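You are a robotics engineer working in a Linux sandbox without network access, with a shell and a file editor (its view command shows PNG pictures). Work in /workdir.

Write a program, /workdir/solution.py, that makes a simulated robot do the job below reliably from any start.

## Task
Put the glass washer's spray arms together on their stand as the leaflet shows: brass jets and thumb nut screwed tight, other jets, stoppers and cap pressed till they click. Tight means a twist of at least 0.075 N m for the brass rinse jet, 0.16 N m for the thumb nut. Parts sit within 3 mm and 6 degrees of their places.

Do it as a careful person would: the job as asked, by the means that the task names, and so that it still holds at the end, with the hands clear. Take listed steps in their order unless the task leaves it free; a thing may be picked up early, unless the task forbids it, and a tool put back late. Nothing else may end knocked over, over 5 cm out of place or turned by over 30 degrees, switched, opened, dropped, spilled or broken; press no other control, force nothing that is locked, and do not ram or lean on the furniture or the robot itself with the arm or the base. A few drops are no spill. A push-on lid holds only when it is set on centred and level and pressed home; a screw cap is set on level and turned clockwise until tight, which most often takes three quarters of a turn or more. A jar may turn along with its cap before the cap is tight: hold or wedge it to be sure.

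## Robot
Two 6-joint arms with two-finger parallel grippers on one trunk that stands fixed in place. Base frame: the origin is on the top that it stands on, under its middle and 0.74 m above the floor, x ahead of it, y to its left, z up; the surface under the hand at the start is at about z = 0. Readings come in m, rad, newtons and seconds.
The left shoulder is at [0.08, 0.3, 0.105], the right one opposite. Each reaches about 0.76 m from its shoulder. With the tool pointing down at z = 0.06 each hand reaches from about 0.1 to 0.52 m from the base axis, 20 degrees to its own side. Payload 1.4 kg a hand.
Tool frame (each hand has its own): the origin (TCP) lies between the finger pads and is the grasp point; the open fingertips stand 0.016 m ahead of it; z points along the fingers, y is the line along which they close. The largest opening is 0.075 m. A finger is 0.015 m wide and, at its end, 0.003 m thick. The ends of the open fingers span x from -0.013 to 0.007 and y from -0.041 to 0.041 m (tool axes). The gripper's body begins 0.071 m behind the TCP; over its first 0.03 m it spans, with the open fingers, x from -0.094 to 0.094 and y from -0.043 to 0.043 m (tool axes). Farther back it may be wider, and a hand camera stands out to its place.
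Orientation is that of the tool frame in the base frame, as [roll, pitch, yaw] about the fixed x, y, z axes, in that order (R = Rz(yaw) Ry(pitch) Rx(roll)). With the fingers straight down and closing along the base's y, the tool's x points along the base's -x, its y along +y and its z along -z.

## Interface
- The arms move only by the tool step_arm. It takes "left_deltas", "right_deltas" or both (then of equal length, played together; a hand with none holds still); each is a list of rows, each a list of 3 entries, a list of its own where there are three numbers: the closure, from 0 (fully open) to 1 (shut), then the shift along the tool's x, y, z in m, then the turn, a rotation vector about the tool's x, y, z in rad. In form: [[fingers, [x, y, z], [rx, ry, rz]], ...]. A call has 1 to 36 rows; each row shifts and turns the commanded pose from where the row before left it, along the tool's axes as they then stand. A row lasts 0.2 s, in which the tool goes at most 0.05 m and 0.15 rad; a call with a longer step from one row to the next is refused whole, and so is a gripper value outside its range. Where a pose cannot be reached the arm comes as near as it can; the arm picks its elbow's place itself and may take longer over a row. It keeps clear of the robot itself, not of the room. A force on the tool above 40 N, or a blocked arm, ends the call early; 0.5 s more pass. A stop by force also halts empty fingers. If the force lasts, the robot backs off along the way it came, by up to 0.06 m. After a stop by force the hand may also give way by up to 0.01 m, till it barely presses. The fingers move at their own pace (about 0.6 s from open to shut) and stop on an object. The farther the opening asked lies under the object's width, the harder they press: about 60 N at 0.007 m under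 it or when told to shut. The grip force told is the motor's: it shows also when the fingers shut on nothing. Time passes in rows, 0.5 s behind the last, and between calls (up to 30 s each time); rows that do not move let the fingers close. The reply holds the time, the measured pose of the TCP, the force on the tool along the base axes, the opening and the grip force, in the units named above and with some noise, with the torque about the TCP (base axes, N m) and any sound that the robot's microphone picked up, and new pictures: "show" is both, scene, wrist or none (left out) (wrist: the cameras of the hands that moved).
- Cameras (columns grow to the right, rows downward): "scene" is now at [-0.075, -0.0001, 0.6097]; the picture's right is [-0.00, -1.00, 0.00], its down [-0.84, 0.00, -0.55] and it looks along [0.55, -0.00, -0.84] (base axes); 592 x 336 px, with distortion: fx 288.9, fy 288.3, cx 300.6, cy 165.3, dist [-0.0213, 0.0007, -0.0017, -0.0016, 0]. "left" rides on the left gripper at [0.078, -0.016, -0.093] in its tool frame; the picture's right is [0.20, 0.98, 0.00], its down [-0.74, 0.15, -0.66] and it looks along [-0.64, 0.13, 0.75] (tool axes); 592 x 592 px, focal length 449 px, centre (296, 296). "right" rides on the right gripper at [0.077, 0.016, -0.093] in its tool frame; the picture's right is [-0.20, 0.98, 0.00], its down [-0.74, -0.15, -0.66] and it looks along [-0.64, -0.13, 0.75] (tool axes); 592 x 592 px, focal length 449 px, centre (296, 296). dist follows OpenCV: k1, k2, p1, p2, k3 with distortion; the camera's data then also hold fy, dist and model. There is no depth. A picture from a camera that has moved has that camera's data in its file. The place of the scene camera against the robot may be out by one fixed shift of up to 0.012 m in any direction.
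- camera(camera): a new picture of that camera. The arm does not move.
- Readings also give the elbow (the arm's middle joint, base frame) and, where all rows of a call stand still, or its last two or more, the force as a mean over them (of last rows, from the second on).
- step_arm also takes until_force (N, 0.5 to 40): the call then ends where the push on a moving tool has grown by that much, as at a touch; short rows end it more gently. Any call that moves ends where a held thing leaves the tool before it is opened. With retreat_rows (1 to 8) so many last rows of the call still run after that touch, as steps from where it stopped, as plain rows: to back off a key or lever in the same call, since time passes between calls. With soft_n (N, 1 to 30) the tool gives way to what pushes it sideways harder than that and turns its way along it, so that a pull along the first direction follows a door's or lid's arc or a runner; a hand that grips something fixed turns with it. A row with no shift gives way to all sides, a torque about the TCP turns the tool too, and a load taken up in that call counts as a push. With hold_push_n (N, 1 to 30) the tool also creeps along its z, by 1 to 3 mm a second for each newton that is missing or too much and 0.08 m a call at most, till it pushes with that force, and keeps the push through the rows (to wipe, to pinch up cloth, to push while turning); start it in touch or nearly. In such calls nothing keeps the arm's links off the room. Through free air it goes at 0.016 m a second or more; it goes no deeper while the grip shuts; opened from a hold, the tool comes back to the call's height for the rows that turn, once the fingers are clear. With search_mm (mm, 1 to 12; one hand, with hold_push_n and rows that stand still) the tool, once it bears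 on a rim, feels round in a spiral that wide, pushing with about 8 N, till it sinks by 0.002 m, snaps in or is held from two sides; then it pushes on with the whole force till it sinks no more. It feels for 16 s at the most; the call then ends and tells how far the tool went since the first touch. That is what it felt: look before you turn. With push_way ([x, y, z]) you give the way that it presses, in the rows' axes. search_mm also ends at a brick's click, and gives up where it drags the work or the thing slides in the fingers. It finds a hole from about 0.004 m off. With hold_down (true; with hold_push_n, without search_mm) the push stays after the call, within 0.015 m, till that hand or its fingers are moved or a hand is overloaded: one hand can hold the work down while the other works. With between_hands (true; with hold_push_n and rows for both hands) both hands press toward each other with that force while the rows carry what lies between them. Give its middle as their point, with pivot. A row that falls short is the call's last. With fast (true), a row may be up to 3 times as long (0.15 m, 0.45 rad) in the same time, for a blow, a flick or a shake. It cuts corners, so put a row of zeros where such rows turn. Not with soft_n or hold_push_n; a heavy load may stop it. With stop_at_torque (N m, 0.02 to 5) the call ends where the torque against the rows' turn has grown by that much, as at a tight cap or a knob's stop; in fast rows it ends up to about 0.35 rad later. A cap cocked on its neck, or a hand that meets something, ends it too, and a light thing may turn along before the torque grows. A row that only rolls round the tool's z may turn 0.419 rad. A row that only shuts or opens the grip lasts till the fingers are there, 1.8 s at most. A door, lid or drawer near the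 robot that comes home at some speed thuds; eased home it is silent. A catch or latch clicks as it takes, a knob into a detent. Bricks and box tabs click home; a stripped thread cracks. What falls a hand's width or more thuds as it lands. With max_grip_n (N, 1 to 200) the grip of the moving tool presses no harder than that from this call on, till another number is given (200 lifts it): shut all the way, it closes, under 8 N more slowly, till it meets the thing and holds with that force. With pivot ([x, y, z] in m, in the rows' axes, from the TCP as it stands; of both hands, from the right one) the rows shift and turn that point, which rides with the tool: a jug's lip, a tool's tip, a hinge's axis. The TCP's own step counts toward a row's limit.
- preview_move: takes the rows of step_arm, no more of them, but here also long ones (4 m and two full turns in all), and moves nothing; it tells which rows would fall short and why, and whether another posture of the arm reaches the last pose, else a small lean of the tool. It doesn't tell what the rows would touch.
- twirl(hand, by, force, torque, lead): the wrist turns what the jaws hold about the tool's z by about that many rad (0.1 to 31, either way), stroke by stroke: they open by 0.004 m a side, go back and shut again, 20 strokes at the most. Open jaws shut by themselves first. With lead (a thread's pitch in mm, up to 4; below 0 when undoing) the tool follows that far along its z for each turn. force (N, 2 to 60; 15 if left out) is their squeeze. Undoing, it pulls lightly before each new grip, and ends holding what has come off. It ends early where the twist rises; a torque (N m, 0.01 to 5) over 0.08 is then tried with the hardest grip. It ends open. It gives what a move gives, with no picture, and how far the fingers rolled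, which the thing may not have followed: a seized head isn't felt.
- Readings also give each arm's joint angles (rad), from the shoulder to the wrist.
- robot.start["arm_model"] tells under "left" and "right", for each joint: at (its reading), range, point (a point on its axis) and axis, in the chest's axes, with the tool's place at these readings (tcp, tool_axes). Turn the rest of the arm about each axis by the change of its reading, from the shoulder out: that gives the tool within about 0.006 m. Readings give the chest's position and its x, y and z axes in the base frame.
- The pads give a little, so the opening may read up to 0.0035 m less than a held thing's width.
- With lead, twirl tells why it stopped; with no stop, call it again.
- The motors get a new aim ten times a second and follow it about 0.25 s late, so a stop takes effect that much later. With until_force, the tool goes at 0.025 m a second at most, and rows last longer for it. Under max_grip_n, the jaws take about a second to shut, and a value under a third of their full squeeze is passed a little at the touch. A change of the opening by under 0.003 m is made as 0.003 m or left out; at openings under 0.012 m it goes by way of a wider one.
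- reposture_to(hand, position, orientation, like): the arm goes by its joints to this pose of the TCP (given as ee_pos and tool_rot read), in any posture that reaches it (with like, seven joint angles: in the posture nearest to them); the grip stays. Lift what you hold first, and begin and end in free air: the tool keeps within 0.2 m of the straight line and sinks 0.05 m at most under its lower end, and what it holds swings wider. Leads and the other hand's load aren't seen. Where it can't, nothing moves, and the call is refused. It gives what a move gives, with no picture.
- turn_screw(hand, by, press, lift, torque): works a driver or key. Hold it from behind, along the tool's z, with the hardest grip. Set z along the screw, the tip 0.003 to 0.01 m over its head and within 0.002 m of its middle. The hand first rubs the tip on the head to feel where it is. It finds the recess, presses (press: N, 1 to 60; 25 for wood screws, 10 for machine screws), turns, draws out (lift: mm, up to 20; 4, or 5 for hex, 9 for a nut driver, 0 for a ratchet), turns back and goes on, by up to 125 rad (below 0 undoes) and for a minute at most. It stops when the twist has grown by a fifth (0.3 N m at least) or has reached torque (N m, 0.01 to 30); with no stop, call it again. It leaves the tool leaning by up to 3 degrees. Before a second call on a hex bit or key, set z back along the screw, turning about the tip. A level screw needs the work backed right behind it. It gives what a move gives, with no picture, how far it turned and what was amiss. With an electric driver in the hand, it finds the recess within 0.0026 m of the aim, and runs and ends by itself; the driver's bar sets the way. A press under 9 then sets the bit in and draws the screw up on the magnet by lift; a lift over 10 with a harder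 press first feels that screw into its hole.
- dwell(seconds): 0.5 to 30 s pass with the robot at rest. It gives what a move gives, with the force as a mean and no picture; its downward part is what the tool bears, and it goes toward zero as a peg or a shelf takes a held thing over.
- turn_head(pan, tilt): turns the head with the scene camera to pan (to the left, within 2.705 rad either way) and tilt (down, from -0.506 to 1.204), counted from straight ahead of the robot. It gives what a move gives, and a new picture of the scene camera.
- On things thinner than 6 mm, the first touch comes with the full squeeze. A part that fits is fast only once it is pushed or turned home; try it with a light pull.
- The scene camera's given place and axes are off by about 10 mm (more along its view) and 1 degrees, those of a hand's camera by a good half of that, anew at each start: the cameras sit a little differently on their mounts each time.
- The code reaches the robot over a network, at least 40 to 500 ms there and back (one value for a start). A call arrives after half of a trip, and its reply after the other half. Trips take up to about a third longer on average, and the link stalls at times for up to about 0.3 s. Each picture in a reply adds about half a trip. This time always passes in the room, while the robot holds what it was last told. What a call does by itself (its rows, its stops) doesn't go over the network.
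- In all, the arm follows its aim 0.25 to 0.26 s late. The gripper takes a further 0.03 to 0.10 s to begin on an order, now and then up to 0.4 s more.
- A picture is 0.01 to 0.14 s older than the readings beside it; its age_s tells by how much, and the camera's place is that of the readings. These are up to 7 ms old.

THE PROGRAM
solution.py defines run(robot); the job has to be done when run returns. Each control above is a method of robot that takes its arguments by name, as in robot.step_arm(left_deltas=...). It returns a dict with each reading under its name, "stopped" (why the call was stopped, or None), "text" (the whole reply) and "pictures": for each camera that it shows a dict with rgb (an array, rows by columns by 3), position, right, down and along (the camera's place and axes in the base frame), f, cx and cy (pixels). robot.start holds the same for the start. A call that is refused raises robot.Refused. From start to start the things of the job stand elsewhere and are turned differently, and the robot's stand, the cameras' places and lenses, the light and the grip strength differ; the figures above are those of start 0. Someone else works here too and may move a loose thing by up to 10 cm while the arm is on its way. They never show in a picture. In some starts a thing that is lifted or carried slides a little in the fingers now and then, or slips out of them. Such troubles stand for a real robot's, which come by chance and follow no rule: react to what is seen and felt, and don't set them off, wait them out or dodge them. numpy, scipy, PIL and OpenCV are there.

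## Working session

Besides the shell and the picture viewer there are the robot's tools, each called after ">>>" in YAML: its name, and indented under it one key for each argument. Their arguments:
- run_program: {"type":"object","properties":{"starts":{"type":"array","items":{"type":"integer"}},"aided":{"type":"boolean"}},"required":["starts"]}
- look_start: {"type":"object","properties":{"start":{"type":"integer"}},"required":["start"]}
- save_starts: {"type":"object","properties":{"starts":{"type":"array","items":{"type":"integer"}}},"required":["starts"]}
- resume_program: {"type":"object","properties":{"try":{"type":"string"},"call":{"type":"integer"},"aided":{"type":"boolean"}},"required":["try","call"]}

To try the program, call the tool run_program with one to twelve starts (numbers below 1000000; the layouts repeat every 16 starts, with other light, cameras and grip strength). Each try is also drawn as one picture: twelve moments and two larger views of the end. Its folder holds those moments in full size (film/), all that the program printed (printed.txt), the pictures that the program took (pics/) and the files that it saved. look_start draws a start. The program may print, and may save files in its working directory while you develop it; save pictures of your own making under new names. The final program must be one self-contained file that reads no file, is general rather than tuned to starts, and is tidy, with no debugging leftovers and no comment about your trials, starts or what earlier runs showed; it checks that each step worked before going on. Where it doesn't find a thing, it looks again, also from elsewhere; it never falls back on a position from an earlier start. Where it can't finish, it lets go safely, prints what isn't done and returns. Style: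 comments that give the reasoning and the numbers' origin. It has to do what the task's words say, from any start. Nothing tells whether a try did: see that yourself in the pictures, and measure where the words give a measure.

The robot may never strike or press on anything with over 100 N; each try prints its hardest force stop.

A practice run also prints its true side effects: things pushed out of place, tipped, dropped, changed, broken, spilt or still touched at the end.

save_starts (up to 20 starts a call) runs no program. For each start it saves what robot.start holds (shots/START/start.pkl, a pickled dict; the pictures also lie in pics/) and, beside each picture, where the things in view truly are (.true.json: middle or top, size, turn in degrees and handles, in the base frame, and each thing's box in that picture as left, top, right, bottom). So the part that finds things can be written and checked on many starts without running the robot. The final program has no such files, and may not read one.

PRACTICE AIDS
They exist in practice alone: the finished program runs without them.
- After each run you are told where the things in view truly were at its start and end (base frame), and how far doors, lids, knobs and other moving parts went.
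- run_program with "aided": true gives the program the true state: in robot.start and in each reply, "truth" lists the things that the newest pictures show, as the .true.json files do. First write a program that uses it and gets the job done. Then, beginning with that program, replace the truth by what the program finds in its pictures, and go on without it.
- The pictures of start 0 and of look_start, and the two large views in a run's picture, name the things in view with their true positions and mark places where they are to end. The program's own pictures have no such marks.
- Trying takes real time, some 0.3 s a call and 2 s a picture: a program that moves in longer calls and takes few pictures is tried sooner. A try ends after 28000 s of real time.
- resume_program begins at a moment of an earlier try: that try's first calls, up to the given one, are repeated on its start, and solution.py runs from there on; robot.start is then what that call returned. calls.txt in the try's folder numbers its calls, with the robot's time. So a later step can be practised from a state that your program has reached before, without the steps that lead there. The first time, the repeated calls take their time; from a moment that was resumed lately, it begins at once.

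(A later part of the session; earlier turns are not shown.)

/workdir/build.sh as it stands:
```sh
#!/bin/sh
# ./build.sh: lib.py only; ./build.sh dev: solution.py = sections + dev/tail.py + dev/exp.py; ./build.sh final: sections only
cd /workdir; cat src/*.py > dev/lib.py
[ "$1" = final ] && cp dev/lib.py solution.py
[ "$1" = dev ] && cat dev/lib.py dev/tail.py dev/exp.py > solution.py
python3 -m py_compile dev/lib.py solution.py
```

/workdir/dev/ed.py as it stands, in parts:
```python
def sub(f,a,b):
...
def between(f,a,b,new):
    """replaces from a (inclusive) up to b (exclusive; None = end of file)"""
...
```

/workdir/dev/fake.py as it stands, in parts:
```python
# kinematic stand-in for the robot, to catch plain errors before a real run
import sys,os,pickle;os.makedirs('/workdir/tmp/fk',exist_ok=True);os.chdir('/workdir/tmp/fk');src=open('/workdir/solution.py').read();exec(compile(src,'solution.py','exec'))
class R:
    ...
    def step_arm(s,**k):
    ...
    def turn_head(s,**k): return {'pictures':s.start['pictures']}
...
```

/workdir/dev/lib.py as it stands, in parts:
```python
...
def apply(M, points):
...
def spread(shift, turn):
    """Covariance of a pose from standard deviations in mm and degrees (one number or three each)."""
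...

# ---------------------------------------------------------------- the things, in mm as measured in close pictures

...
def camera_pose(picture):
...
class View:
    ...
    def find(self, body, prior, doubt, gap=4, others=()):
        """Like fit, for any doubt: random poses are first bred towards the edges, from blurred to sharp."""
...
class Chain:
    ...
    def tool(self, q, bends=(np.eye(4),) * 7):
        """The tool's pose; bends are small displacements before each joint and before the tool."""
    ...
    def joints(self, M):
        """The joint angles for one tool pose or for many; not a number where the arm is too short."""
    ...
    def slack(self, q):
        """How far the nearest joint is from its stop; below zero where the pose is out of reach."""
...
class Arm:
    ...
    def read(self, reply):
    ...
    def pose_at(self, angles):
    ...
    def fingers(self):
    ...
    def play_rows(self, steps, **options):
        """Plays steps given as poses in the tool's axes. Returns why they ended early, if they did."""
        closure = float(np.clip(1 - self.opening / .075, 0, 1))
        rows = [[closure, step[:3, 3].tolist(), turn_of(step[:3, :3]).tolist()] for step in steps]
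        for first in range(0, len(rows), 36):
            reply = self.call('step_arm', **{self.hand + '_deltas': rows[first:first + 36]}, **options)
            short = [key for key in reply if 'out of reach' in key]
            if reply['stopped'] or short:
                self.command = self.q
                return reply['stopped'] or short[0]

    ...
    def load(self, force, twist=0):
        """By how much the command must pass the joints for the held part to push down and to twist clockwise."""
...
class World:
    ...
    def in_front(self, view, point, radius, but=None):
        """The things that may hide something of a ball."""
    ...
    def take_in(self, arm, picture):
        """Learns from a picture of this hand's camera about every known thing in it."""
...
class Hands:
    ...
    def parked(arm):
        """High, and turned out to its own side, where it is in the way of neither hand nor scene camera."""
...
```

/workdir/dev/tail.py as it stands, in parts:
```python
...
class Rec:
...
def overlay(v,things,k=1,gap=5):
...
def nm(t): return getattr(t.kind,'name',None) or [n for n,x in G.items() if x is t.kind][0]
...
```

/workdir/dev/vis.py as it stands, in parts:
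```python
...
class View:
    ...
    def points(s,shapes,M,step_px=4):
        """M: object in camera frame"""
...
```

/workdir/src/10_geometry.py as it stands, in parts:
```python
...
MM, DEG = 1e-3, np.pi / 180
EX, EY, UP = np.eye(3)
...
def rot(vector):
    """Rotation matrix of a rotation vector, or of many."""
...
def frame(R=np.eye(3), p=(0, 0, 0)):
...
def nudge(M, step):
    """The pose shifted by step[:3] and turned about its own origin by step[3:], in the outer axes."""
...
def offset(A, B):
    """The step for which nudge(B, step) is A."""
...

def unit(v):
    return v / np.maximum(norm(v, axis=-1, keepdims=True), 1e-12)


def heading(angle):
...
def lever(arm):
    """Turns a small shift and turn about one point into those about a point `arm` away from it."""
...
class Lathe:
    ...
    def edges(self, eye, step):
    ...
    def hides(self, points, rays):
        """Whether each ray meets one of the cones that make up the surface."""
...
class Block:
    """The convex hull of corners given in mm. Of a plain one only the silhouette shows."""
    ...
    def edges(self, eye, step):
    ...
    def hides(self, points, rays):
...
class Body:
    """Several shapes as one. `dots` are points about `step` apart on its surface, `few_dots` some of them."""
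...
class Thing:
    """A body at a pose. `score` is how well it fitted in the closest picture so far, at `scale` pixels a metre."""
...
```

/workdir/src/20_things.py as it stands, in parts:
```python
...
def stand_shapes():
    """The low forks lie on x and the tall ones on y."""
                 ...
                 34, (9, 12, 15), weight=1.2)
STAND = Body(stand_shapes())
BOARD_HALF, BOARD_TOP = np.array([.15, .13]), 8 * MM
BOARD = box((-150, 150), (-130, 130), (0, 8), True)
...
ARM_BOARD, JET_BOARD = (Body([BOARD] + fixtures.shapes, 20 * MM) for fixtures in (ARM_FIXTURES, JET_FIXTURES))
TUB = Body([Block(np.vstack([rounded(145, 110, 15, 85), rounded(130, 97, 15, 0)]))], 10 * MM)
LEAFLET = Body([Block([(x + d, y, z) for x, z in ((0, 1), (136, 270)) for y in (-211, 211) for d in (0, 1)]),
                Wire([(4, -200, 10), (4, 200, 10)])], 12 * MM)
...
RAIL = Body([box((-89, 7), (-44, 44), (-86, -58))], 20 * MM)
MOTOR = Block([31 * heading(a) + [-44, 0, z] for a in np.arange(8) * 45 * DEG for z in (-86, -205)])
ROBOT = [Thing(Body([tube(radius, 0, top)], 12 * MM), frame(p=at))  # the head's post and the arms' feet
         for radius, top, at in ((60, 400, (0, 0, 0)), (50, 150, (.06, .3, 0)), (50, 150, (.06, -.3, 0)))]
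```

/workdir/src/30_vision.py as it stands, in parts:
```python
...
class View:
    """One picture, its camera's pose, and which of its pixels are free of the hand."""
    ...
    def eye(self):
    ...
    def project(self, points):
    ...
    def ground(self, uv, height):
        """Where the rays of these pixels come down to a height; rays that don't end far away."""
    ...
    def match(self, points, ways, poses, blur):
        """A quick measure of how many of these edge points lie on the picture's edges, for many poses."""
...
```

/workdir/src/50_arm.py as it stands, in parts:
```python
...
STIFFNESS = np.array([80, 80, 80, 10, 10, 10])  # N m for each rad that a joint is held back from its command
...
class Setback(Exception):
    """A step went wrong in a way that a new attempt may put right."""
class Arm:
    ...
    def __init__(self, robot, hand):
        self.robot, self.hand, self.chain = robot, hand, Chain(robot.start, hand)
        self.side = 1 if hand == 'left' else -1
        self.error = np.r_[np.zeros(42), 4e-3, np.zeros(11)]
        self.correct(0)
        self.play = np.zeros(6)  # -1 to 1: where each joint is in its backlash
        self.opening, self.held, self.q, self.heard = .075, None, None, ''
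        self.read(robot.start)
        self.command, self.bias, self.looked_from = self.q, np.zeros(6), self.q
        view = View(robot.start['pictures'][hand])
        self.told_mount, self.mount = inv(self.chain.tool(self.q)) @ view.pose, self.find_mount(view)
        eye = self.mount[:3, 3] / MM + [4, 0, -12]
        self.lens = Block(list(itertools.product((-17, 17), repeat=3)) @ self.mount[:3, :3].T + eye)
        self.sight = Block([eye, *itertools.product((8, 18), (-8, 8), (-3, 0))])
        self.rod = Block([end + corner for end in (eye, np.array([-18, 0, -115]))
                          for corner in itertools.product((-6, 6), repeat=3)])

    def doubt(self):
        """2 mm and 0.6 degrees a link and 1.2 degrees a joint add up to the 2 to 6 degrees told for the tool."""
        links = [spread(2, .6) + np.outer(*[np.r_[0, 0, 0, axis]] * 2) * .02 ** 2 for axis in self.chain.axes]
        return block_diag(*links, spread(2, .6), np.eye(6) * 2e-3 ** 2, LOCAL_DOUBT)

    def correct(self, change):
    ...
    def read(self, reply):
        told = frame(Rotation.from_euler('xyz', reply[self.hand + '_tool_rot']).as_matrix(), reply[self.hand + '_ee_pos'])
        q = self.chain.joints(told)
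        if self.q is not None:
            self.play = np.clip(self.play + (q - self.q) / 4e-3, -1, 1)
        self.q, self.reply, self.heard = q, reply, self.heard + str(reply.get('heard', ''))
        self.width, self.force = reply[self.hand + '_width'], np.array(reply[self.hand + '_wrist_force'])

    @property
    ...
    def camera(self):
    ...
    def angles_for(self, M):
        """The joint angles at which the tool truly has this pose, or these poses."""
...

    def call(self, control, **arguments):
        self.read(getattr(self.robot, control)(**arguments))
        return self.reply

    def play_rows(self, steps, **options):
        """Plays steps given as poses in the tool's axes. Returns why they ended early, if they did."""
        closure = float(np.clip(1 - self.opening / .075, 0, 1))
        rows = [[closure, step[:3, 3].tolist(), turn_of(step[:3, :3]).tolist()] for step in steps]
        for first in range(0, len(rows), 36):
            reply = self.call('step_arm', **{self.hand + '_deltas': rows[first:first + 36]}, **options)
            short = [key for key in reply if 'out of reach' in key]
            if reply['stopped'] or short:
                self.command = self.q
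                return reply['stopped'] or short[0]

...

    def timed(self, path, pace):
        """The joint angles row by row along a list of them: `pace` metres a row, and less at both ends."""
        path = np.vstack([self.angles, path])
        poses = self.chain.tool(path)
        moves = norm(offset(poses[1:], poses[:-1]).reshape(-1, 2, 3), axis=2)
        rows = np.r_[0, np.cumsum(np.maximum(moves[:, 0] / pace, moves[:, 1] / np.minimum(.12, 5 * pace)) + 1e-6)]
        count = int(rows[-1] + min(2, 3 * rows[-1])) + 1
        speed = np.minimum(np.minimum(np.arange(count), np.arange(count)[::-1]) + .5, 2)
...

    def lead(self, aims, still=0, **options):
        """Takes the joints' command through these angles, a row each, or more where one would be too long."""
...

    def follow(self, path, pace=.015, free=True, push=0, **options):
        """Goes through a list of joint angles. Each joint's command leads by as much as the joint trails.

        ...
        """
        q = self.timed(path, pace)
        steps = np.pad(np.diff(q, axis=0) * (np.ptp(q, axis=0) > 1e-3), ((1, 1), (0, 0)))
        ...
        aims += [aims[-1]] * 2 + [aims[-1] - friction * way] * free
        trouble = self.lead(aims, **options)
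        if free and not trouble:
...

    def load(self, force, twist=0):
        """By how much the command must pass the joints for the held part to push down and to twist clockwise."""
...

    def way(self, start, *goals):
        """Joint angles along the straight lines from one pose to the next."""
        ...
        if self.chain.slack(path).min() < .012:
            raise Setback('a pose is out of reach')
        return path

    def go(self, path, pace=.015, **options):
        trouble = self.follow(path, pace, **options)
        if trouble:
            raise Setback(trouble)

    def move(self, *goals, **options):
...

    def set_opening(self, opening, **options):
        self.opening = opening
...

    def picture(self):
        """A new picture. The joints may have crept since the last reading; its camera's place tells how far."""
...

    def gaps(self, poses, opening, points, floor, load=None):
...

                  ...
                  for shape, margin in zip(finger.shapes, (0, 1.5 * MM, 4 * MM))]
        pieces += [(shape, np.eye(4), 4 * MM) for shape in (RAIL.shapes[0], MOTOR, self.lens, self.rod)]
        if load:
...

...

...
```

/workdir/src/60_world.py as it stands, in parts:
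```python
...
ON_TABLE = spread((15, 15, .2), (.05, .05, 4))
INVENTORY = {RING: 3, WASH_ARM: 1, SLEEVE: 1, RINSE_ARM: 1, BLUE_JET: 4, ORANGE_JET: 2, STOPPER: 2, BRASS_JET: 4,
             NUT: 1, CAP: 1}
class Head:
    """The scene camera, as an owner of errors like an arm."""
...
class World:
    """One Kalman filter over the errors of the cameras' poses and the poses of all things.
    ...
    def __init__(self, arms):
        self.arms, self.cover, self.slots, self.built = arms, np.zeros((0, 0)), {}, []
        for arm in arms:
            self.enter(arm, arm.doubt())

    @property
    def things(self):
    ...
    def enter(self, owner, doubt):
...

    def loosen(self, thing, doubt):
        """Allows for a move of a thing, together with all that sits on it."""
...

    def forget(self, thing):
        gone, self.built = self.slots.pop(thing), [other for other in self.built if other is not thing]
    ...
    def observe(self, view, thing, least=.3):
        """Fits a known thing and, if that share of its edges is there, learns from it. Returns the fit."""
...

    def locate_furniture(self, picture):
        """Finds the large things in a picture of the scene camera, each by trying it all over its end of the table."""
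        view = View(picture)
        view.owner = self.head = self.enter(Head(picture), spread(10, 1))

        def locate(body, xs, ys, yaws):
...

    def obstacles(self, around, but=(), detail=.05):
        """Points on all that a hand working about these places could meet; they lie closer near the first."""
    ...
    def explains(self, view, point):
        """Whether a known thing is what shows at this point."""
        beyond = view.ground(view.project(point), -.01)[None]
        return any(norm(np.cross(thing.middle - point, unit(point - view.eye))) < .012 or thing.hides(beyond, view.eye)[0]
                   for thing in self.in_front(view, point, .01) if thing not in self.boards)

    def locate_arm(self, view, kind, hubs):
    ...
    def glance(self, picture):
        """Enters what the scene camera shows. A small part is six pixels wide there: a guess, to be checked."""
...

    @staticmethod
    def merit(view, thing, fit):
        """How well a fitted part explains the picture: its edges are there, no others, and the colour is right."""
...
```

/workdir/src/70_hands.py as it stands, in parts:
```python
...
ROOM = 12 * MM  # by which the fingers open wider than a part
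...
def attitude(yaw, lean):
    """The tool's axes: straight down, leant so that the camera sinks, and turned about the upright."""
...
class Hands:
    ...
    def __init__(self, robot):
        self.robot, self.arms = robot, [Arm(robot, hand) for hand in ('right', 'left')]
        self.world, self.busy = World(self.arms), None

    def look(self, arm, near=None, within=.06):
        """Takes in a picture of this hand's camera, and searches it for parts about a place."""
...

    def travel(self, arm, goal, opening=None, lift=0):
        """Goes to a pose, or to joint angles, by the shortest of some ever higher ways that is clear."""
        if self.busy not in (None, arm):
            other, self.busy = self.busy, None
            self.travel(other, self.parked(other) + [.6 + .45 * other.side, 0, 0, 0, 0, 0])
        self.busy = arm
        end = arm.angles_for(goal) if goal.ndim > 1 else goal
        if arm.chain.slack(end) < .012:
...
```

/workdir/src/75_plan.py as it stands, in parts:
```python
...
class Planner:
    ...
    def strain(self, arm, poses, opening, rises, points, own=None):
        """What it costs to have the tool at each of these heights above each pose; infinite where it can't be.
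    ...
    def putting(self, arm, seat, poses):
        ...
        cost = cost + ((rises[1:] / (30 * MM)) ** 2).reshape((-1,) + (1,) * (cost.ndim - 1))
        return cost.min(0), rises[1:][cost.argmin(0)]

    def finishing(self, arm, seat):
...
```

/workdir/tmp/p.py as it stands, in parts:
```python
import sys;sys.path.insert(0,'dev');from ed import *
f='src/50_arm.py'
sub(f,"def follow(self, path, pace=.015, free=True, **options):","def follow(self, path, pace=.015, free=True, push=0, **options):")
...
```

```bash
cd /workdir && ./build.sh && cat > dev/h1.py <<'E'
import sys,pickle,os;os.makedirs('/workdir/tmp/fk',exist_ok=True);os.chdir('/workdir/tmp/fk')
exec(compile(open('/workdir/dev/lib.py').read()+open('/workdir/dev/tail.py').read(),'lib','exec'))
class St: 
    start=None;Refused=Exception
REC=Rec(St);LOG=sys.stdout
def replay(job,L,f):
    for i,(n,kw,r) in enumerate(L):
        if n=='step_arm':
            for a in job.arms:
                if a.hand+'_deltas' in kw: a.read(r)
        elif n=='camera':
            a=[a for a in job.arms if a.hand==kw['camera']][0];p=r['pictures'][a.hand];a.q=a.chain.joints(camera_pose(p)@inv(a.told_mount));f(i,a,p)
E
cat > dev/h2.py <<'E'
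exec(open('/workdir/dev/h1.py').read())
job=load('/workdir/runs/022_start0/ck_238_tight.pkl');w=job.world;S=w.stand
for a in job.arms: a.held=None
def f(i,a,p):
    v=w.take_in(a,p);o=''
    if S not in v.fits or v.fits[S].score<.4: return
    for t in w.built:
        if t.host is S and t in v.fits:
            D=spread((.5,.5,4),(1,1,.5))
            fit=v.find(t.kind,t.pose,D,3,w.in_front(v,t.middle,t.kind.radius,t))
            o+=' | %s %.1f s%.2f'%(nm(t)[:5],(inv(S.pose)@fit.pose)[2,3]*1000,fit.score)
    print(i,a.hand[0],'S%.2f'%v.fits[S].score,o)
    if i==last:
        v.free=np.ones_like(v.free);cv2.imwrite('/workdir/tmp/a.jpg',overlay(v,[(t,(0,255,0),w.in_front(v,t.middle,t.kind.radius,t)+a.fingers()) for t in w.built+[S]],2,7))
L=pickle.load(open('/workdir/runs/020_start0/log.pkl','rb'))[1]
last=165-116;replay(job,L[48:],lambda i,a,p:f(i+48,a,p))
L=pickle.load(open('/workdir/runs/022_start0/log.pkl','rb'))[1];last=-1
replay(job,L,f)
E
python3 dev/h2.py
```

```text
49 r S0.53  | wash  38.5 s0.65 | sleev 63.0 s0.00 | ring 86.2 s0.55 | rinse 94.3 s0.52
56 r S0.47  | ring 23.9 s0.41 | wash  37.9 s0.41 | sleev 63.0 s0.00 | ring 85.7 s0.72 | rinse 94.1 s0.44
8 r S0.48  | ring 24.1 s0.44 | wash  37.0 s0.38 | sleev 63.0 s0.31 | ring 85.6 s0.73 | rinse 94.2 s0.38
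16 r S0.49  | ring 24.4 s0.46 | wash  37.4 s0.36 | sleev 63.0 s0.34 | ring 85.9 s0.70 | rinse 94.4 s0.37
24 r S0.50  | ring 23.8 s0.33 | wash  37.3 s0.34 | sleev 63.0 s0.30 | ring 85.6 s0.65 | rinse 94.1 s0.37
32 r S0.52  | ring 24.2 s0.33 | wash  37.2 s0.35 | sleev 63.0 s0.39 | ring 85.8 s0.70 | rinse 94.3 s0.37
40 r S0.51  | ring 24.0 s0.46 | wash  37.2 s0.34 | sleev 63.0 s0.34 | ring 85.6 s0.65 | rinse 94.2 s0.39
49 r S0.44  | ring 25.2 s0.38 | wash  38.0 s0.37 | sleev 62.9 s0.47 | ring 86.3 s0.62 | rinse 94.8 s0.40
57 r S0.49  | ring 24.2 s0.38 | wash  37.6 s0.33 | sleev 63.0 s0.39 | ring 85.7 s0.62 | rinse 94.1 s0.39
59 r S0.54  | ring 27.4 s0.00 | wash  38.4 s0.59 | sleev 63.0 s0.24 | ring 86.2 s0.66 | rinse 93.3 s0.35
```

View /workdir/tmp/a.jpg

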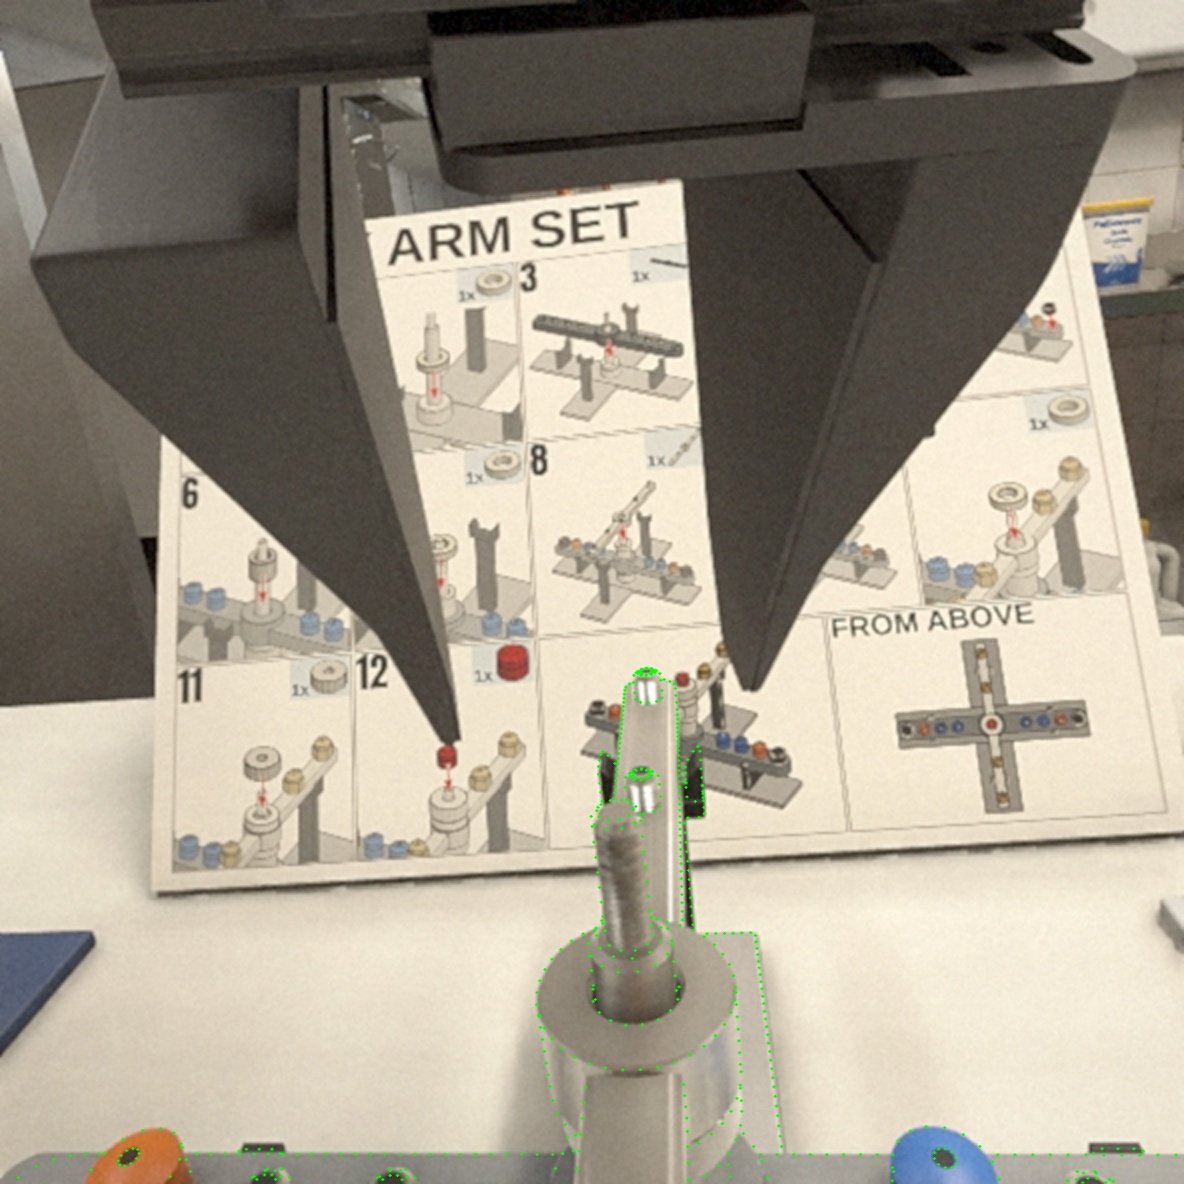

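```bash
cd /workdir && cat > dev/h3.py <<'E'
exec(open('/workdir/dev/h1.py').read())
job=load('/workdir/runs/022_start0/ck_238_tight.pkl');w=job.world;S=w.stand
for a in job.arms:
    c=a.chain;print(a.hand,c.axes.round(2).tolist(),c.range.round(2).tolist());print(c.points*1000);print('wrist in tool',apply(inv(c.rest),c.points[3:])*1000,apply(inv(c.rest),c.wrist)*1000)
    for q in job.parked(a),job.parked(a)+[.6+.45*a.side,0,0,0,0,0]: print(q,a.pose_at(q)[:3,3],a.pose_at(q)[:3,2])
E
python3 dev/h3.py; grep -n "Refused" src/*; ls runs/020_start0/film runs/012_start8 | head -30
```

```text
right [[0.0, 0.0, 1.0], [0.89, 0.46, 0.0], [0.89, 0.46, 0.0], [0.89, 0.46, 0.0], [-0.46, 0.89, 0.01], [-0.01, 0.0, -1.0]] [[-2.58, 3.02], [-1.54, 2.06], [0.03, 3.05], [-1.54, 1.54], [0.03, 3.11], [-2.06, 2.06]]
[[  60.  -299.8   64. ]
 [  69.3 -317.5  104.9]
 [ 115.4 -405.7  349.5]
 [ 232.3 -629.   357.7]
 [ 250.3 -663.5  283.3]
 [ 231.6 -628.4  248.4]]
wrist in tool [[ -43.4    -0.24 -240.27]
 [ -62.88  -34.68 -166.21]
 [ -44.07    0.02 -130.97]] [ -44.07    0.02 -166.21]
[-1.05  0.05  1.3   1.25  1.57  0.  ] [ 0.22 -0.58  0.24] [ 0.24 -0.4  -0.89]
[-0.9   0.05  1.3   1.25  1.57  0.  ] [ 0.27 -0.56  0.24] [ 0.29 -0.36 -0.89]
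left [[0.0, 0.0, -1.0], [0.01, 1.0, 0.0], [0.01, 1.0, 0.0], [0.01, 1.0, 0.0], [1.0, -0.01, -0.01], [0.01, 0.01, 1.0]] [[-2.58, 3.02], [-1.54, 2.06], [0.03, 3.05], [-1.54, 1.54], [0.03, 3.11], [-2.06, 2.06]]
[[ 60.  300.2  64. ]
 [ 80.  300.  104.9]
 [192.3 299.  343.9]
 [444.4 296.6 350.8]
 [483.1 296.3 276.3]
 [443.1 296.3 241.5]]
wrist in tool [[ -43.99   -0.85 -240.34]
 [ -83.56   -0.52 -166.29]
 [ -43.97   -0.02 -131.03]] [ -43.97   -0.02 -166.29]
[-1.05  0.05  1.3   1.25  1.57  0.  ] [0.23 0.6  0.25] [ 0.27  0.42 -0.87]
[0.   0.05 1.3  1.25 1.57 0.  ] [0.4  0.3  0.25] [ 0.5  -0.01 -0.87]
runs/012_start8:
calls.txt
ck_16_begun.pkl
ck_21_picked.pkl
film
film.png
log.pkl
log.txt
pics
printed.txt
solution.py
v005.jpg
v007.jpg
v009.jpg
v012.jpg
v014.jpg
v016.jpg
v018.jpg

runs/020_start0/film:
00_0s.png
01_24s.png
02_64s.png
03_82s.png
04_105s.png
05_127s.png
06_165s.png
07_198s.png
08_238s.png
09_286s.png
```

View /workdir/runs/020_start0/film.png

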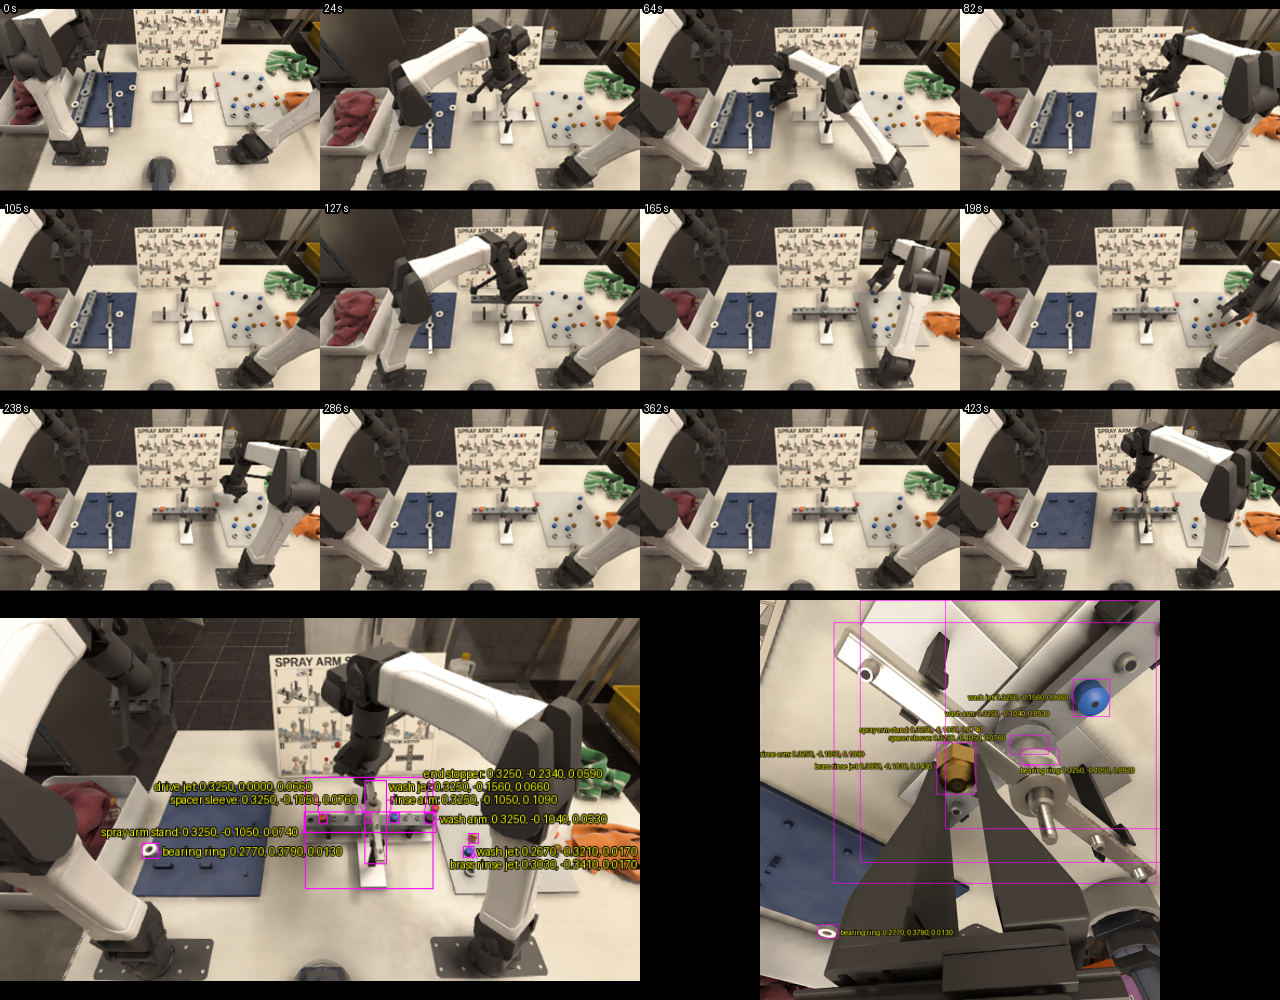

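```bash
cd /workdir && grep -n "parked(other)" runs/019_start0/solution.py runs/020_start0/solution.py runs/022_start0/solution.py; cut -c1-200 runs/019_start0/log.txt | head -90
```

```text
runs/019_start0/solution.py:1287:            self.travel(other, self.parked(other) + [.6 + .45 * other.side, 0, 0, 0, 0, 0])
runs/020_start0/solution.py:1288:            self.travel(other, self.parked(other) + [.6 + .45 * other.side, 0, 0, 0, 0, 0])
runs/022_start0/solution.py:1288:            self.travel(other, self.parked(other) + [.6 + .45 * other.side, 0, 0, 0, 0, 0])
[5 24s c9] look l d=[ 3.4  6.9 -3.2  1.1  1.2  0.6] STAND:0.66 JET_B:0.55
[7 28s c10] look l d=[-0.8  2.2 -0.4  0.1 -0.1  0.3] STAND:0.65 JET_B:0.50
[9 33s c10] look l d=[ 3.1  0.4  0.4 -0.  -0.1  0.2] STAND:0.72 JET_B:0.51
[12 43s c11] look r d=[ 1.1 -7.  -1.3 -2.3  2.4  1.8] STAND:0.58 ARM_B:0.58
[14 47s c12] look r d=[-3.7 -6.2 -1.9  0.1  0.4 -0.7] STAND:0.63 ARM_B:0.49
[16 52s c13] look r d=[ 0.9  0.   0.6 -0.1 -0.1 -0.1] STAND:0.55 JET_B:0.49
[16 52s c19] plan ring(365,136,12 t0 s0.00) right slip
[17 64s c19] arrived [ 3.7  2.  -2.5 -0.   0.4 -1.8]
[18 64s c21] look r d=[ 2.4 -3.8 -1.2 -0.5 -0.1 -0.6] ARM_B:0.65
[19 68s c21] at grasp [ 1.3 -0.6 -1.6  0.2  0.2  0.3] [2.8 1.2 0.1]
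[20 70s c21] at grasp [ 1.  -0.  -1.1  0.3  0.4  0.2] [4.1 3.2 1.2]
[21 72s c21] width 0.03 60.0
[21 72s c21] put cost 1.1271917444517414 0.0
[22 76s c21] arrived [-2.8  3.7 -0.1  0.2 -1.5  1.1]
[23 76s c22] look r d=[-1.7  1.7  0.5  0.2 -0.2 -0.3] STAND:0.64 JET_B:0.38 HELD 0.58 p[-0.5 -0.  20.1] ax[ 0.41  0.03 -0.91]
[24 80s c22] moved [-2.1  3.3  0.2 -0.1 -0.1  0.7]
[28 85s c22] look r d=[ 0.1  0.5  0.2  0.1  0.  -0. ] STAND:0.64 JET_B:0.38 HELD 0.67 p[-0.3 -0.1 19.9] ax[ 0.43  0.04 -0.9 ]
[28 85s c22] miss [ 0.87 -0.13  0.  ] 2.8526680665963005
[29 88s c22] down [-1.1  0.  -0.8  0.2  0.2  0.5] [-0.6  0.9  1.7]
[30 92s c22] down [-1.8 -0.7  2.9  0.1  0.1 -0. ] [-0.5 -2.1  4.8]
[33 97s c23] look r d=[-0.4 -0.1  0.  -0.  -0.1 -0. ] STAND:0.64 JET_B:0.63
[33 97s c23] placed [  0.3   0.2  -0.1  -0.1  -0.  -97.5] z 27.4 0.6331122851682547
[33 97s c24] plan wash arm(324,340,28 t0 s0.55) left slip
[35 108s c25] arrived [ 1.1 -0.3 -0.4  0.4 -0.5 -0.6]
[36 108s c26] look l d=[ 4.3  2.2  5.  -0.2 -0.5 -0.1] wash :0.72 ARM_B:0.78 rinse:0.63
[37 112s c26] at grasp [ 1.6  0.6  1.2  0.1 -0.3  0.3] [ 0.4 -0.3  0.1]
[37 112s c26] at grasp [ 1.6  0.6  1.2  0.1 -0.3  0.3] [ 0.4 -0.3  0.1]
[38 114s c26] width 0.041 59.7
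[38 114s c26] put cost 0.8480232234974209 0.022199999999999998
[39 120s c27] arrived [-0.7  2.1 -5.2  1.2  0.6 -0.2]
[40 120s c27] look l d=[ 0.5  0.4 -1.2  0.  -0.3  0.2] JET_B:0.53 STAND:0.67 HELD 0.62 p[12.4  0.  26.4] ax[-0.51  0.   -0.86]
[41 123s c27] moved [ 1.1  0.8 -8.3  0.9  0.3  0.4]
[46 131s c28] look l d=[-0.3 -0.  -0.4 -0.   0.1  0. ] JET_B:0.51 STAND:0.65 HELD 0.63 p[12.4  0.  26.4] ax[-0.51 -0.   -0.86]
[46 131s c28] miss [-1.98  0.31  0.  ] -0.4845539994738357
[51 139s c29] look l d=[-0.1  0.1  0.   0.  -0.   0. ] JET_B:0.52 STAND:0.65 HELD 0.61 p[12.4  0.  26.4] ax[-0.51 -0.   -0.86]
[51 139s c29] miss [-0.81 -0.4   0.  ] 5.047807196217474
[52 142s c29] down [ 0.5  0.9 -4.3  0.4  0.1 -0. ] [ 4.  -4.8  1.2]
[53 146s c29] down [-1.  -0.8 -2.4  0.1  0.1 -0.1] [ 2.5 -2.7 -0.5]
[56 150s c29] look l d=[ 0.8 -0.1  0.1  0.   0.   0.1] JET_B:0.47 wash :0.66 STAND:0.64
[56 150s c29] placed [ -0.2  -0.    0.6  -0.2   0.2 179.8] z 37.6 0.659187924065582
[56 150s c31] plan blue jet(442,-368,16 t0 s0.00) right press
[58 161s c32] arrived [ 4.4 -0.1 -2.6  0.4 -0.4 -1.2]
[59 161s c33] look r d=[-1.9  2.5 -0.7  0.2  0.1 -0. ] JET_B:0.27 +stopper(391,-372,18 t0 s0.71)
[60 165s c33] at grasp [ 0.3 -0.3  0.9  0.  -0.1  0.5] [-2.6  0.7 -0.4]
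[60 165s c33] at grasp [ 0.3 -0.3  0.9  0.  -0.1  0.5] [-2.6  0.7 -0.4]
[61 166s c33] width 0.0163 60.1
[61 166s c33] put cost 0.09860101537289646 0.0
[62 171s c33] arrived [ 3.2 -0.9 -2.9  0.3 -0.5 -0.6]
[63 171s c34] look r d=[-0.6  1.2 -0.5 -0.   0.1  0. ] STAND:0.63 wash :0.69 JET_B:0.51 HELD 0.66 p[ 3.8 -0.1 21.6] ax[ 0.01 -0.01 -1.  ]
[64 174s c34] moved [-0.9  0.   0.4  0.1  0.   0.5]
[67 177s c35] look r d=[ 0.3 -1.2  0.1 -0.1  0.  -0.1] STAND:0.64 wash :0.62 JET_B:0.51 HELD 0.65 p[ 3.9 -0.1 21.5] ax[ 0.   -0.01 -1.  ]
[67 177s c35] miss [ 0.71 -1.45  0.  ] 3.398309767346272
[69 180s c35] look r d=[-0.2 -0.  -0.3 -0.   0.   0. ] STAND:0.62 wash :0.57 JET_B:0.50 HELD 0.66 p[ 3.9 -0.1 21.5] ax[ 0. -0. -1.]
[69 180s c36] miss [ 0.29 -0.02  0.  ] 4.119294752864391
[70 183s c36] down [ 0.1 -0.7  3.4  0.2 -0.6 -0.3] [ 2.3  0.4 -0.2]
[71 185s c36] pressed 10 1.1568916921670842 [-0.5 -0.7  1.9] 
[72 187s c36] pressed 15 1.0512090332568078 [-0.4  0.2  1.7] 
[73 189s c36]   >> heard snap
[73 189s c36] pressed 20 -0.17234480694754487 [-0.9 -1.4  0.7] snap
[76 192s c36] look r d=[-0.2  0.1  0.   0.   0.  -0. ] STAND:0.65 wash :0.60 JET_B:0.47
[76 192s c36] placed [ 0.1 -0.1  0.4 -0.2  0.1 75. ] z 56.4 0.7581964226216437
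[76 192s c37] plan orange jet(256,-446,16 t0 s0.00) right press
[77 198s c38] arrived [ 3.  -0.7 -3.2 -0.8 -0.3  0.7]
[78 198s c39] look r d=[-1.4  3.6 -0.8  0.6 -0.  -0.1] JET_B:0.45
[79 202s c39] at grasp [ 1.1  0.2  2.4 -0.3 -0.6  0.3] [ 0.   0.6 -0.8]
[80 204s c39] at grasp [ 0.2 -0.5  1.1 -0.4 -0.1  0.3] [ 0.1 -0.1  0.2]
[81 205s c39] width 0.0167 60.0
[81 205s c39] put cost 0.11940337117501416 0.0
[82 214s c39] arrived [ 1.1 -0.4 -0.1  0.8 -0.2 -0. ]
[83 214s c40] look r d=[ 0.2  2.2  0.5  0.3 -0.   0.2] STAND:0.63 wash :0.27 ARM_B:0.60 rinse:0.45 HELD 0.78 p[ 3.8 -0.1 20.9] ax[-0.01 -0.   -1.  ]
[84 217s c40] moved [ 0.8 -0.8 -0.1  0.   0.1 -0.3]
[86 218s c41] look r d=[ 0.6 -0.4 -0.1 -0.1  0.  -0.1] STAND:0.57 wash :0.33 ARM_B:0.51 rinse:0.42 HELD 0.84 p[ 4.  -0.2 20.7] ax[-0.01  0.   -1.  ]
[86 218s c41] miss [-0.46 -0.84  0.  ] 3.0396362094205487
[87 222s c41] down [ 0.7 -0.8  3.1  0.  -0.3 -0.5] [1.9 3.2 1.5]
[88 224s c41] pressed 10 2.9120631731344058 [1.8 2.1 1.7] 
[89 225s c41] pressed 15 2.806533603212199 [0.6 1.4 1.1] 
[90 227s c41]   >> heard snap
[90 227s c41] pressed 20 1.606173986693625 [-0.1  1.   1.2] snap
[93 231s c41] look r d=[ 0.   0.   0.2 -0.  -0.1 -0. ] wash :0.47 STAND:0.73 ARM_B:0.61 rinse:0.40
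[93 231s c41] placed [  0.1  -0.1   0.2   0.1   0.1 -82.5] z 56.3 0.8340722829052266
[93 231s c43] plan stopper(389,-369,18 t0 s0.71) right press
[94 238s c44] arrived [ 5.3  2.8 -0.6 -0.3 -0.6  0.6]
[95 238s c44] look r d=[ 0.8  1.2 -0.1  0.   0.  -0.1] JET_B:0.36
[96 242s c44] at grasp [-0.   0.6  1.8  0.2 -0.2  0.1] [-1.2  0.1  0.1]
[97 244s c44] at grasp [-0.4  0.4 -0.   0.2  0.1  0. ] [0.3 0.  0.4]
[98 245s c44] width 0.0205 59.4
[98 245s c45] put cost 0.7045716509417819 0.0
[99 252s c45] arrived [ 3.   0.5 -0.3  0.2 -0.5 -1. ]
[100 252s c46] look r d=[ 0.4 -0.  -0.1  0.  -0.1  0.2] STAND:0.49 wash :0.55 JET_B:0.45 HELD 0.62 p[ 1.9 -0.1 28.7] ax[-0.01 -0.01 -1.  ]
[101 256s c46] moved [-0.  -1.6  1.8 -0.1  0.3 -0.3]
```

```bash
cd /workdir && cat dev/ed.py && cat > /tmp/p1.py <<'E'
import sys;sys.path.insert(0,'/workdir/dev')
from ed import *
A='src/50_arm.py';W='src/60_world.py';H='src/70_hands.py';P='src/75_plan.py'
sub(A,'''    def call(self, control, **arguments):
        self.read(getattr(self.robot, control)(**arguments))
        return self.reply

''','')
sub(A,'''            reply = self.call('step_arm', **{self.hand + '_deltas': rows[first:first + 36]}, **options)
''','''            reply = self.robot.step_arm(**{self.hand + '_deltas': rows[first:first + 36]}, **options)
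            self.read(reply)
''')
sub(A,'''    def timed(self, path, pace):''','''    def timed(self, path, pace, fast):''')
sub(A,'''        rows = np.r_[0, np.cumsum(np.maximum(moves[:, 0] / pace, moves[:, 1] / np.minimum(.12, 5 * pace)) + 1e-6)]
''','''        turn = np.minimum(.12, 5 * pace) * (1 + fast)
        rows = np.r_[0, np.cumsum(np.maximum(moves[:, 0] / pace, moves[:, 1] / turn) + 1e-6)]
''')
between(A,'    def lead(self','    def follow(self','''    def lead(self, aims, fast=False):
        """Takes the joints' command through these angles, a row each, or more where one would be too long."""
        aims = np.clip(aims, *(self.chain.range + [.004, -.004]).T)
        poses, rows = self.chain.tool(np.vstack([self.command, aims])), []
        for before, after in zip(poses, poses[1:]):
            way = offset(after, before)
            count = int(max(norm(way[:3]) / .049, norm(way[3:]) / .148) / (1 + 2 * fast)) + 1
            parts = nudge(before, np.outer(np.linspace(0, 1, count + 1), way))
            rows += list(inv(parts[:-1]) @ parts[1:])
        self.command = aims[-1]
        return self.play_rows(rows, fast=fast)

''')
sub(A,"def follow(self, path, pace=.015, free=True, push=0, **options):","def follow(self, path, pace=.015, free=True, push=0, fast=False):")
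sub(A,"q = self.timed(path, pace)","q = self.timed(path, pace, fast)")
sub(A,"trouble = self.lead(aims, **options)","trouble = self.lead(aims, fast)")
between(A,'    def load(self','    def way(self','''    def load(self, force):
        """By how much the command must pass the joints for the held part to push down with this force."""
        rates = lever(self.pose[:3, :3] @ self.held.pose[:3, 3]) @ self.chain.rates(self.q)[1]
        return -force * rates[2] / STIFFNESS

''')
between(A,'    def set_opening(self','    def picture(self','''    def open(self, opening):
        self.opening, self.held = opening, None
        self.play_rows([np.eye(4)])

    def shut(self, force=200):
        self.opening = 0
        self.play_rows([np.eye(4)], max_grip_n=force)

''')
sub(A,'''        self.error = np.r_[np.zeros(42), 4e-3, np.zeros(11)]
        self.correct(0)
''','''        self.uncalibrate()
''')
sub(A,'''    def doubt(self):''','''    def uncalibrate(self):
        self.error = np.r_[np.zeros(42), 4e-3, np.zeros(11)]
        self.correct(0)

    def doubt(self):''')
sub(A,'''        self.width, self.force = reply[self.hand + '_width'], np.array(reply[self.hand + '_wrist_force'])
''','''        self.width, self.torque = reply[self.hand + '_width'], np.array(reply[self.hand + '_torque'])
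''')
sub(A,"for shape in (RAIL.shapes[0], MOTOR, self.lens, self.rod)]","for shape in (RAIL.shapes[0], MOTOR, WRIST, self.lens, self.rod)]")
sub('src/20_things.py',"ROBOT = [","WRIST = Block([45 * heading(a) + [-44, 0, z] for a in np.arange(8) * 45 * DEG for z in (-135, -275)])\nROBOT = [")

sub(W,'''        for arm in arms:
            self.enter(arm, arm.doubt())
''','''        for arm in arms:
            arm.uncalibrate()
            self.enter(arm, arm.doubt())
''')
between(W,'    def loosen(self','    def forget(self','''    def load_of(self, thing):
        """A thing and all that sits on it."""
        things = [thing]
        for other in self.built:
            things += [other] * (other.host in things)
        return things

    def loosen(self, thing, doubt):
        """Allows for a move of a thing, together with all that sits on it."""
        share = np.zeros((len(self.cover), 6))
        for other in self.load_of(thing):
            share[self.slots[other]] = lever(other.pose[:3, 3] - thing.pose[:3, 3])
        self.cover += share @ doubt @ share.T

''')
between(W,'    def locate_furniture(self','    def obstacles(self','''    def head_view(self, picture):
        view = View(picture)
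        view.owner, view.pose, view.fits = self.head, self.head.camera, {}
        return view

    @staticmethod
    def sweep(view, body):
        """Tries a large thing all over its end of the table, in a picture of the scene camera."""
        xs, ys, yaws = ZONES[body]
        places = np.array(list(itertools.product(np.arange(*xs, 6 * MM), np.arange(*ys, 6 * MM), [0])))
        found = []
        for R in rot(np.outer(np.arange(*yaws, 3) * DEG, UP)):
            points, ways = view.edges(body, frame(R, places.mean(0)), 4, ())
            points, ways = points[::1 + len(points) // 90], ways[::1 + len(points) // 90]
            merit = view.match(points, ways, frame(R, places), 1) / len(points)
            found.append((merit.max(), frame(R, places[merit.argmax()])))
        fits = [view.fit(body, M, spread((5, 5, 8), (.7, .7, 2)), gap=3)
                for _, M in sorted(found, key=lambda pair: -pair[0])[:5]]
        return max(fits, key=lambda fit: fit.score)

    def locate_furniture(self, picture):
        self.head = self.enter(Head(picture), spread(10, 1))
        view, things = self.head_view(picture), []
        for body in ZONES:
            things.append(self.enter(Thing(body, level(self.sweep(view, body).pose)), ON_TABLE))
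            self.observe(view, things[-1], .2)
        self.stand, *self.boards, self.tub, self.leaflet = things

    def follow_stand(self, picture):
        """Whether the scene camera shows the stand in another place than was thought; it is then entered there."""
        view, stand = self.head_view(picture), self.stand
        here, best = view.fit(STAND, stand.pose, spread((2, 2, 2), .5), gap=3), self.sweep(view, STAND)
        pose = level(best.pose)
        if pose[:3, 0] @ stand.pose[:3, 0] < 0:  # it looks the same from both sides
            pose = pose @ frame(rot(np.pi * UP))
        moved = best.score > here.score + .05 and (np.abs(offset(pose, stand.pose)) > [.006] * 3 + [.04] * 3).any()
        if moved:
            change = pose @ inv(stand.pose)
            for thing in self.load_of(stand):
                thing.pose = change @ thing.pose
            self.loosen(stand, ON_TABLE)
        return moved

    def floor(self, points, margin=0):
        """The height of the table, a board or the stand's foot under these points."""
        plates = [(board, BOARD_HALF) for board in self.boards] + [(self.stand, half) for half in FOOT_HALVES]
        on = [(np.abs(apply(inv(thing.pose), points)[..., :2]) < half + margin).all(-1) for thing, half in plates]
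        return np.any(on, 0) * BOARD_TOP

''')
sub(W,'''INVENTORY = {''','''ZONES = {STAND: ((.18, .46), (-.28, .1), (0, 180)),  # the x, y and turn in which each large thing is sought
         ARM_BOARD: ((.24, .42), (.12, .38), (-15, 16)), JET_BOARD: ((.24, .42), (-.53, -.28), (-15, 16)),
         TUB: ((.2, .4), (.42, .66), (-6, 7)), LEAFLET: ((.44, .6), (-.22, .12), (-9, 10))}
INVENTORY = {''')
sub(W,'''        view = View(picture)
        view.owner, view.pose, view.fits = self.head, self.head.camera, {}
        for thing in [self.stand, *self.boards]:''','''        view = self.head_view(picture)
        for thing in [self.stand, *self.boards]:''')
sub(W,'''        beyond = view.ground(view.project(point), -.01)[None]
        return any(norm(np.cross(thing.middle - point, unit(point - view.eye))) < .012 or thing.hides(beyond, view.eye)[0]
                   for thing in self.in_front(view, point, .01) if thing not in self.boards)
''','''        beyond, on_foot = view.ground(view.project(point), np.array([[-.01], [.011]]))
        return any(norm(np.cross(thing.middle - point, unit(point - view.eye))) < .012
                   or thing.hides(on_foot if thing is self.stand else beyond, view.eye)[0]
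                   for thing in self.in_front(view, point, .01) if thing not in self.boards)
''')
sub('src/20_things.py',"BOARD_HALF, BOARD_TOP = np.array([.15, .13]), 8 * MM","BOARD_HALF, FOOT_HALVES, BOARD_TOP = np.array([.15, .13]), np.array([[.145, .028], [.027, .135]]), 8 * MM")
sub('src/10_geometry.py','''def unit(v):''','''def level(M):
    """The pose set flat on the table."""
    return frame(rot(np.arctan2(M[1, 0], M[0, 0]) * UP), M[:3, 3] * [1, 1, 0])


def unit(v):''')

between(H,'    @staticmethod\n    def parked','    def travel(self','''    def overview(self):
        """A picture of the scene camera with both arms out of its way."""
        if self.busy:
            self.travel(self.busy, PARKED)
        return self.robot.turn_head(pan=0, tilt=.88)['pictures']['scene']

    def survey(self):
        picture = self.overview()
        self.world.follow_stand(picture)
        self.world.glance(picture)

    def begin(self):
        """Finds the furniture and calibrates the arms; all over again if the stand was moved meanwhile."""
        for arm in self.arms:
            high = arm.angles - [0, .3, 0, 0, 0, 0]
            arm.follow(np.vstack([np.linspace(arm.angles, high, 8), np.linspace(high, PARKED, 30)]), .04)
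        picture = self.overview()
        for _ in range(3):
            self.world = World(self.arms)
            self.world.locate_furniture(picture)
            for arm in self.arms[::-1]:
                self.calibrate(arm)
            first, picture = picture, self.overview()
            before, after = (World.sweep(View(shot), STAND).pose for shot in (first, picture))
            if norm(before[:2, 3] - after[:2, 3]) < 6 * MM and abs(np.cross(before[:3, 0], after[:3, 0])[2]) < .04:
                break
        self.world.glance(picture)

    def calibrate(self, arm):
        """Three looks at the stand, which has the clearest edges, from different postures."""
        away = self.world.stand.pose[:3, 3] - arm.chain.points[0]
        for short, swing, roll in (.05, 0, 0), (.09, -.2 * arm.side, -.7 * arm.side), (.02, .15 * arm.side, 0):
            azimuth = np.arctan2(away[1], away[0]) + swing
            place = arm.chain.points[0] * [1, 1, 0] + (norm(away[:2]) - short) * heading(azimuth) + .19 * UP
            poses = frame(rot(np.outer(np.arange(10, 50, 5) * DEG, np.cross(heading(azimuth), UP)))
                          @ attitude(azimuth + roll, 0), place)
            self.travel(arm, poses[np.argmax(arm.chain.slack(arm.angles_for(poses)) > .1)])
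            self.look(arm)

''')
sub(H,"self.world, self.busy = World(self.arms), None","self.world = self.busy = None")
sub(H,"def travel(self, arm, goal, opening=None, lift=0):","def travel(self, arm, goal, opening=None):")
sub(H,'''            other, self.busy = self.busy, None
            self.travel(other, self.parked(other) + [.6 + .45 * other.side, 0, 0, 0, 0, 0])
        self.busy = arm
''','''            self.travel(self.busy, PARKED)
        self.busy = arm
''')
sub(H,'''            raise Setback('a pose is out of reach')
        points =''','''            raise Setback('a pose is out of reach')
        if goal is PARKED and norm(end - arm.angles) < .1:
            return
        lift = 0
        if arm.held:  # it first rises straight off a peg, out of a socket, or off the spindle
            place = apply(inv(self.world.stand.pose) @ arm.pose, arm.held.pose[:3, 3])
            lift = max(.025, (SPINDLE_TOP + 14) * MM - place[2] if norm(place[:2]) < 8 * MM else 0)
        points =''')
sub(H,'''HOVER = ''','''PARKED = np.array([-1.05, .05, 1.3, 1.25, np.pi / 2, 0])  # high, and turned out to the arm's own side
HOVER = ''')
sub('src/20_things.py',"STAND = Body(stand_shapes())","STAND, SPINDLE_SHOULDER, SPINDLE_TOP = Body(stand_shapes()), 123.7, 148")

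sub(P,'''        return cost.min(0), rises[1:][cost.argmin(0)]
''','''        cost, rise = cost.min(0), rises[1:][cost.argmin(0)]
        if seat.how == 'screw':  # the hand must be free to go on clockwise by one flat of a hexagon, better by three
            flat = cost.shape[-1] // 6
            ahead = np.maximum.accumulate([np.roll(cost, k, -1) for k in range(3 * flat + 1)])
            cost = ahead[flat] + np.minimum(ahead[2 * flat], 3) + np.minimum(ahead[-1], 3)
        return cost, rise

    def sweep(self, arm, seat, poses):
        """How many of these tool poses, one after the other, the hand can go through on a seat."""
        cost = self.strain(arm, poses, seat.kind.width + ROOM, (2 * MM, 0), self.world.obstacles(seat.pose[:3, 3]))
        return np.cumprod(np.isfinite(cost[-1])).sum()
''')
E
python3 /tmp/p1.py && grep -n "def ground" -A4 src/30_vision.py
```

```text
def sub(f,a,b):
    f='/workdir/'+f;s=open(f).read();assert s.count(a)==1,(f,s.count(a),a);open(f,'w').write(s.replace(a,b))
def between(f,a,b,new):
    """replaces from a (inclusive) up to b (exclusive; None = end of file)"""
    f='/workdir/'+f;s=open(f).read();assert s.count(a)==1,(f,s.count(a),a);i=s.index(a);j=len(s) if b is None else s.index(b,i+1);open(f,'w').write(s[:i]+new+s[j:])
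65:    def ground(self, uv, height):
66-        """Where the rays of these pixels come down to a height; rays that don't end far away."""
67-        rays = np.concatenate([(uv - self.centre) / self.f, np.ones_like(uv[..., :1])], -1) @ self.pose[:3, :3].T
68-        return self.eye + rays * ((height - self.eye[2]) / np.minimum(rays[..., 2], -1e-3))[..., None]
69-
```

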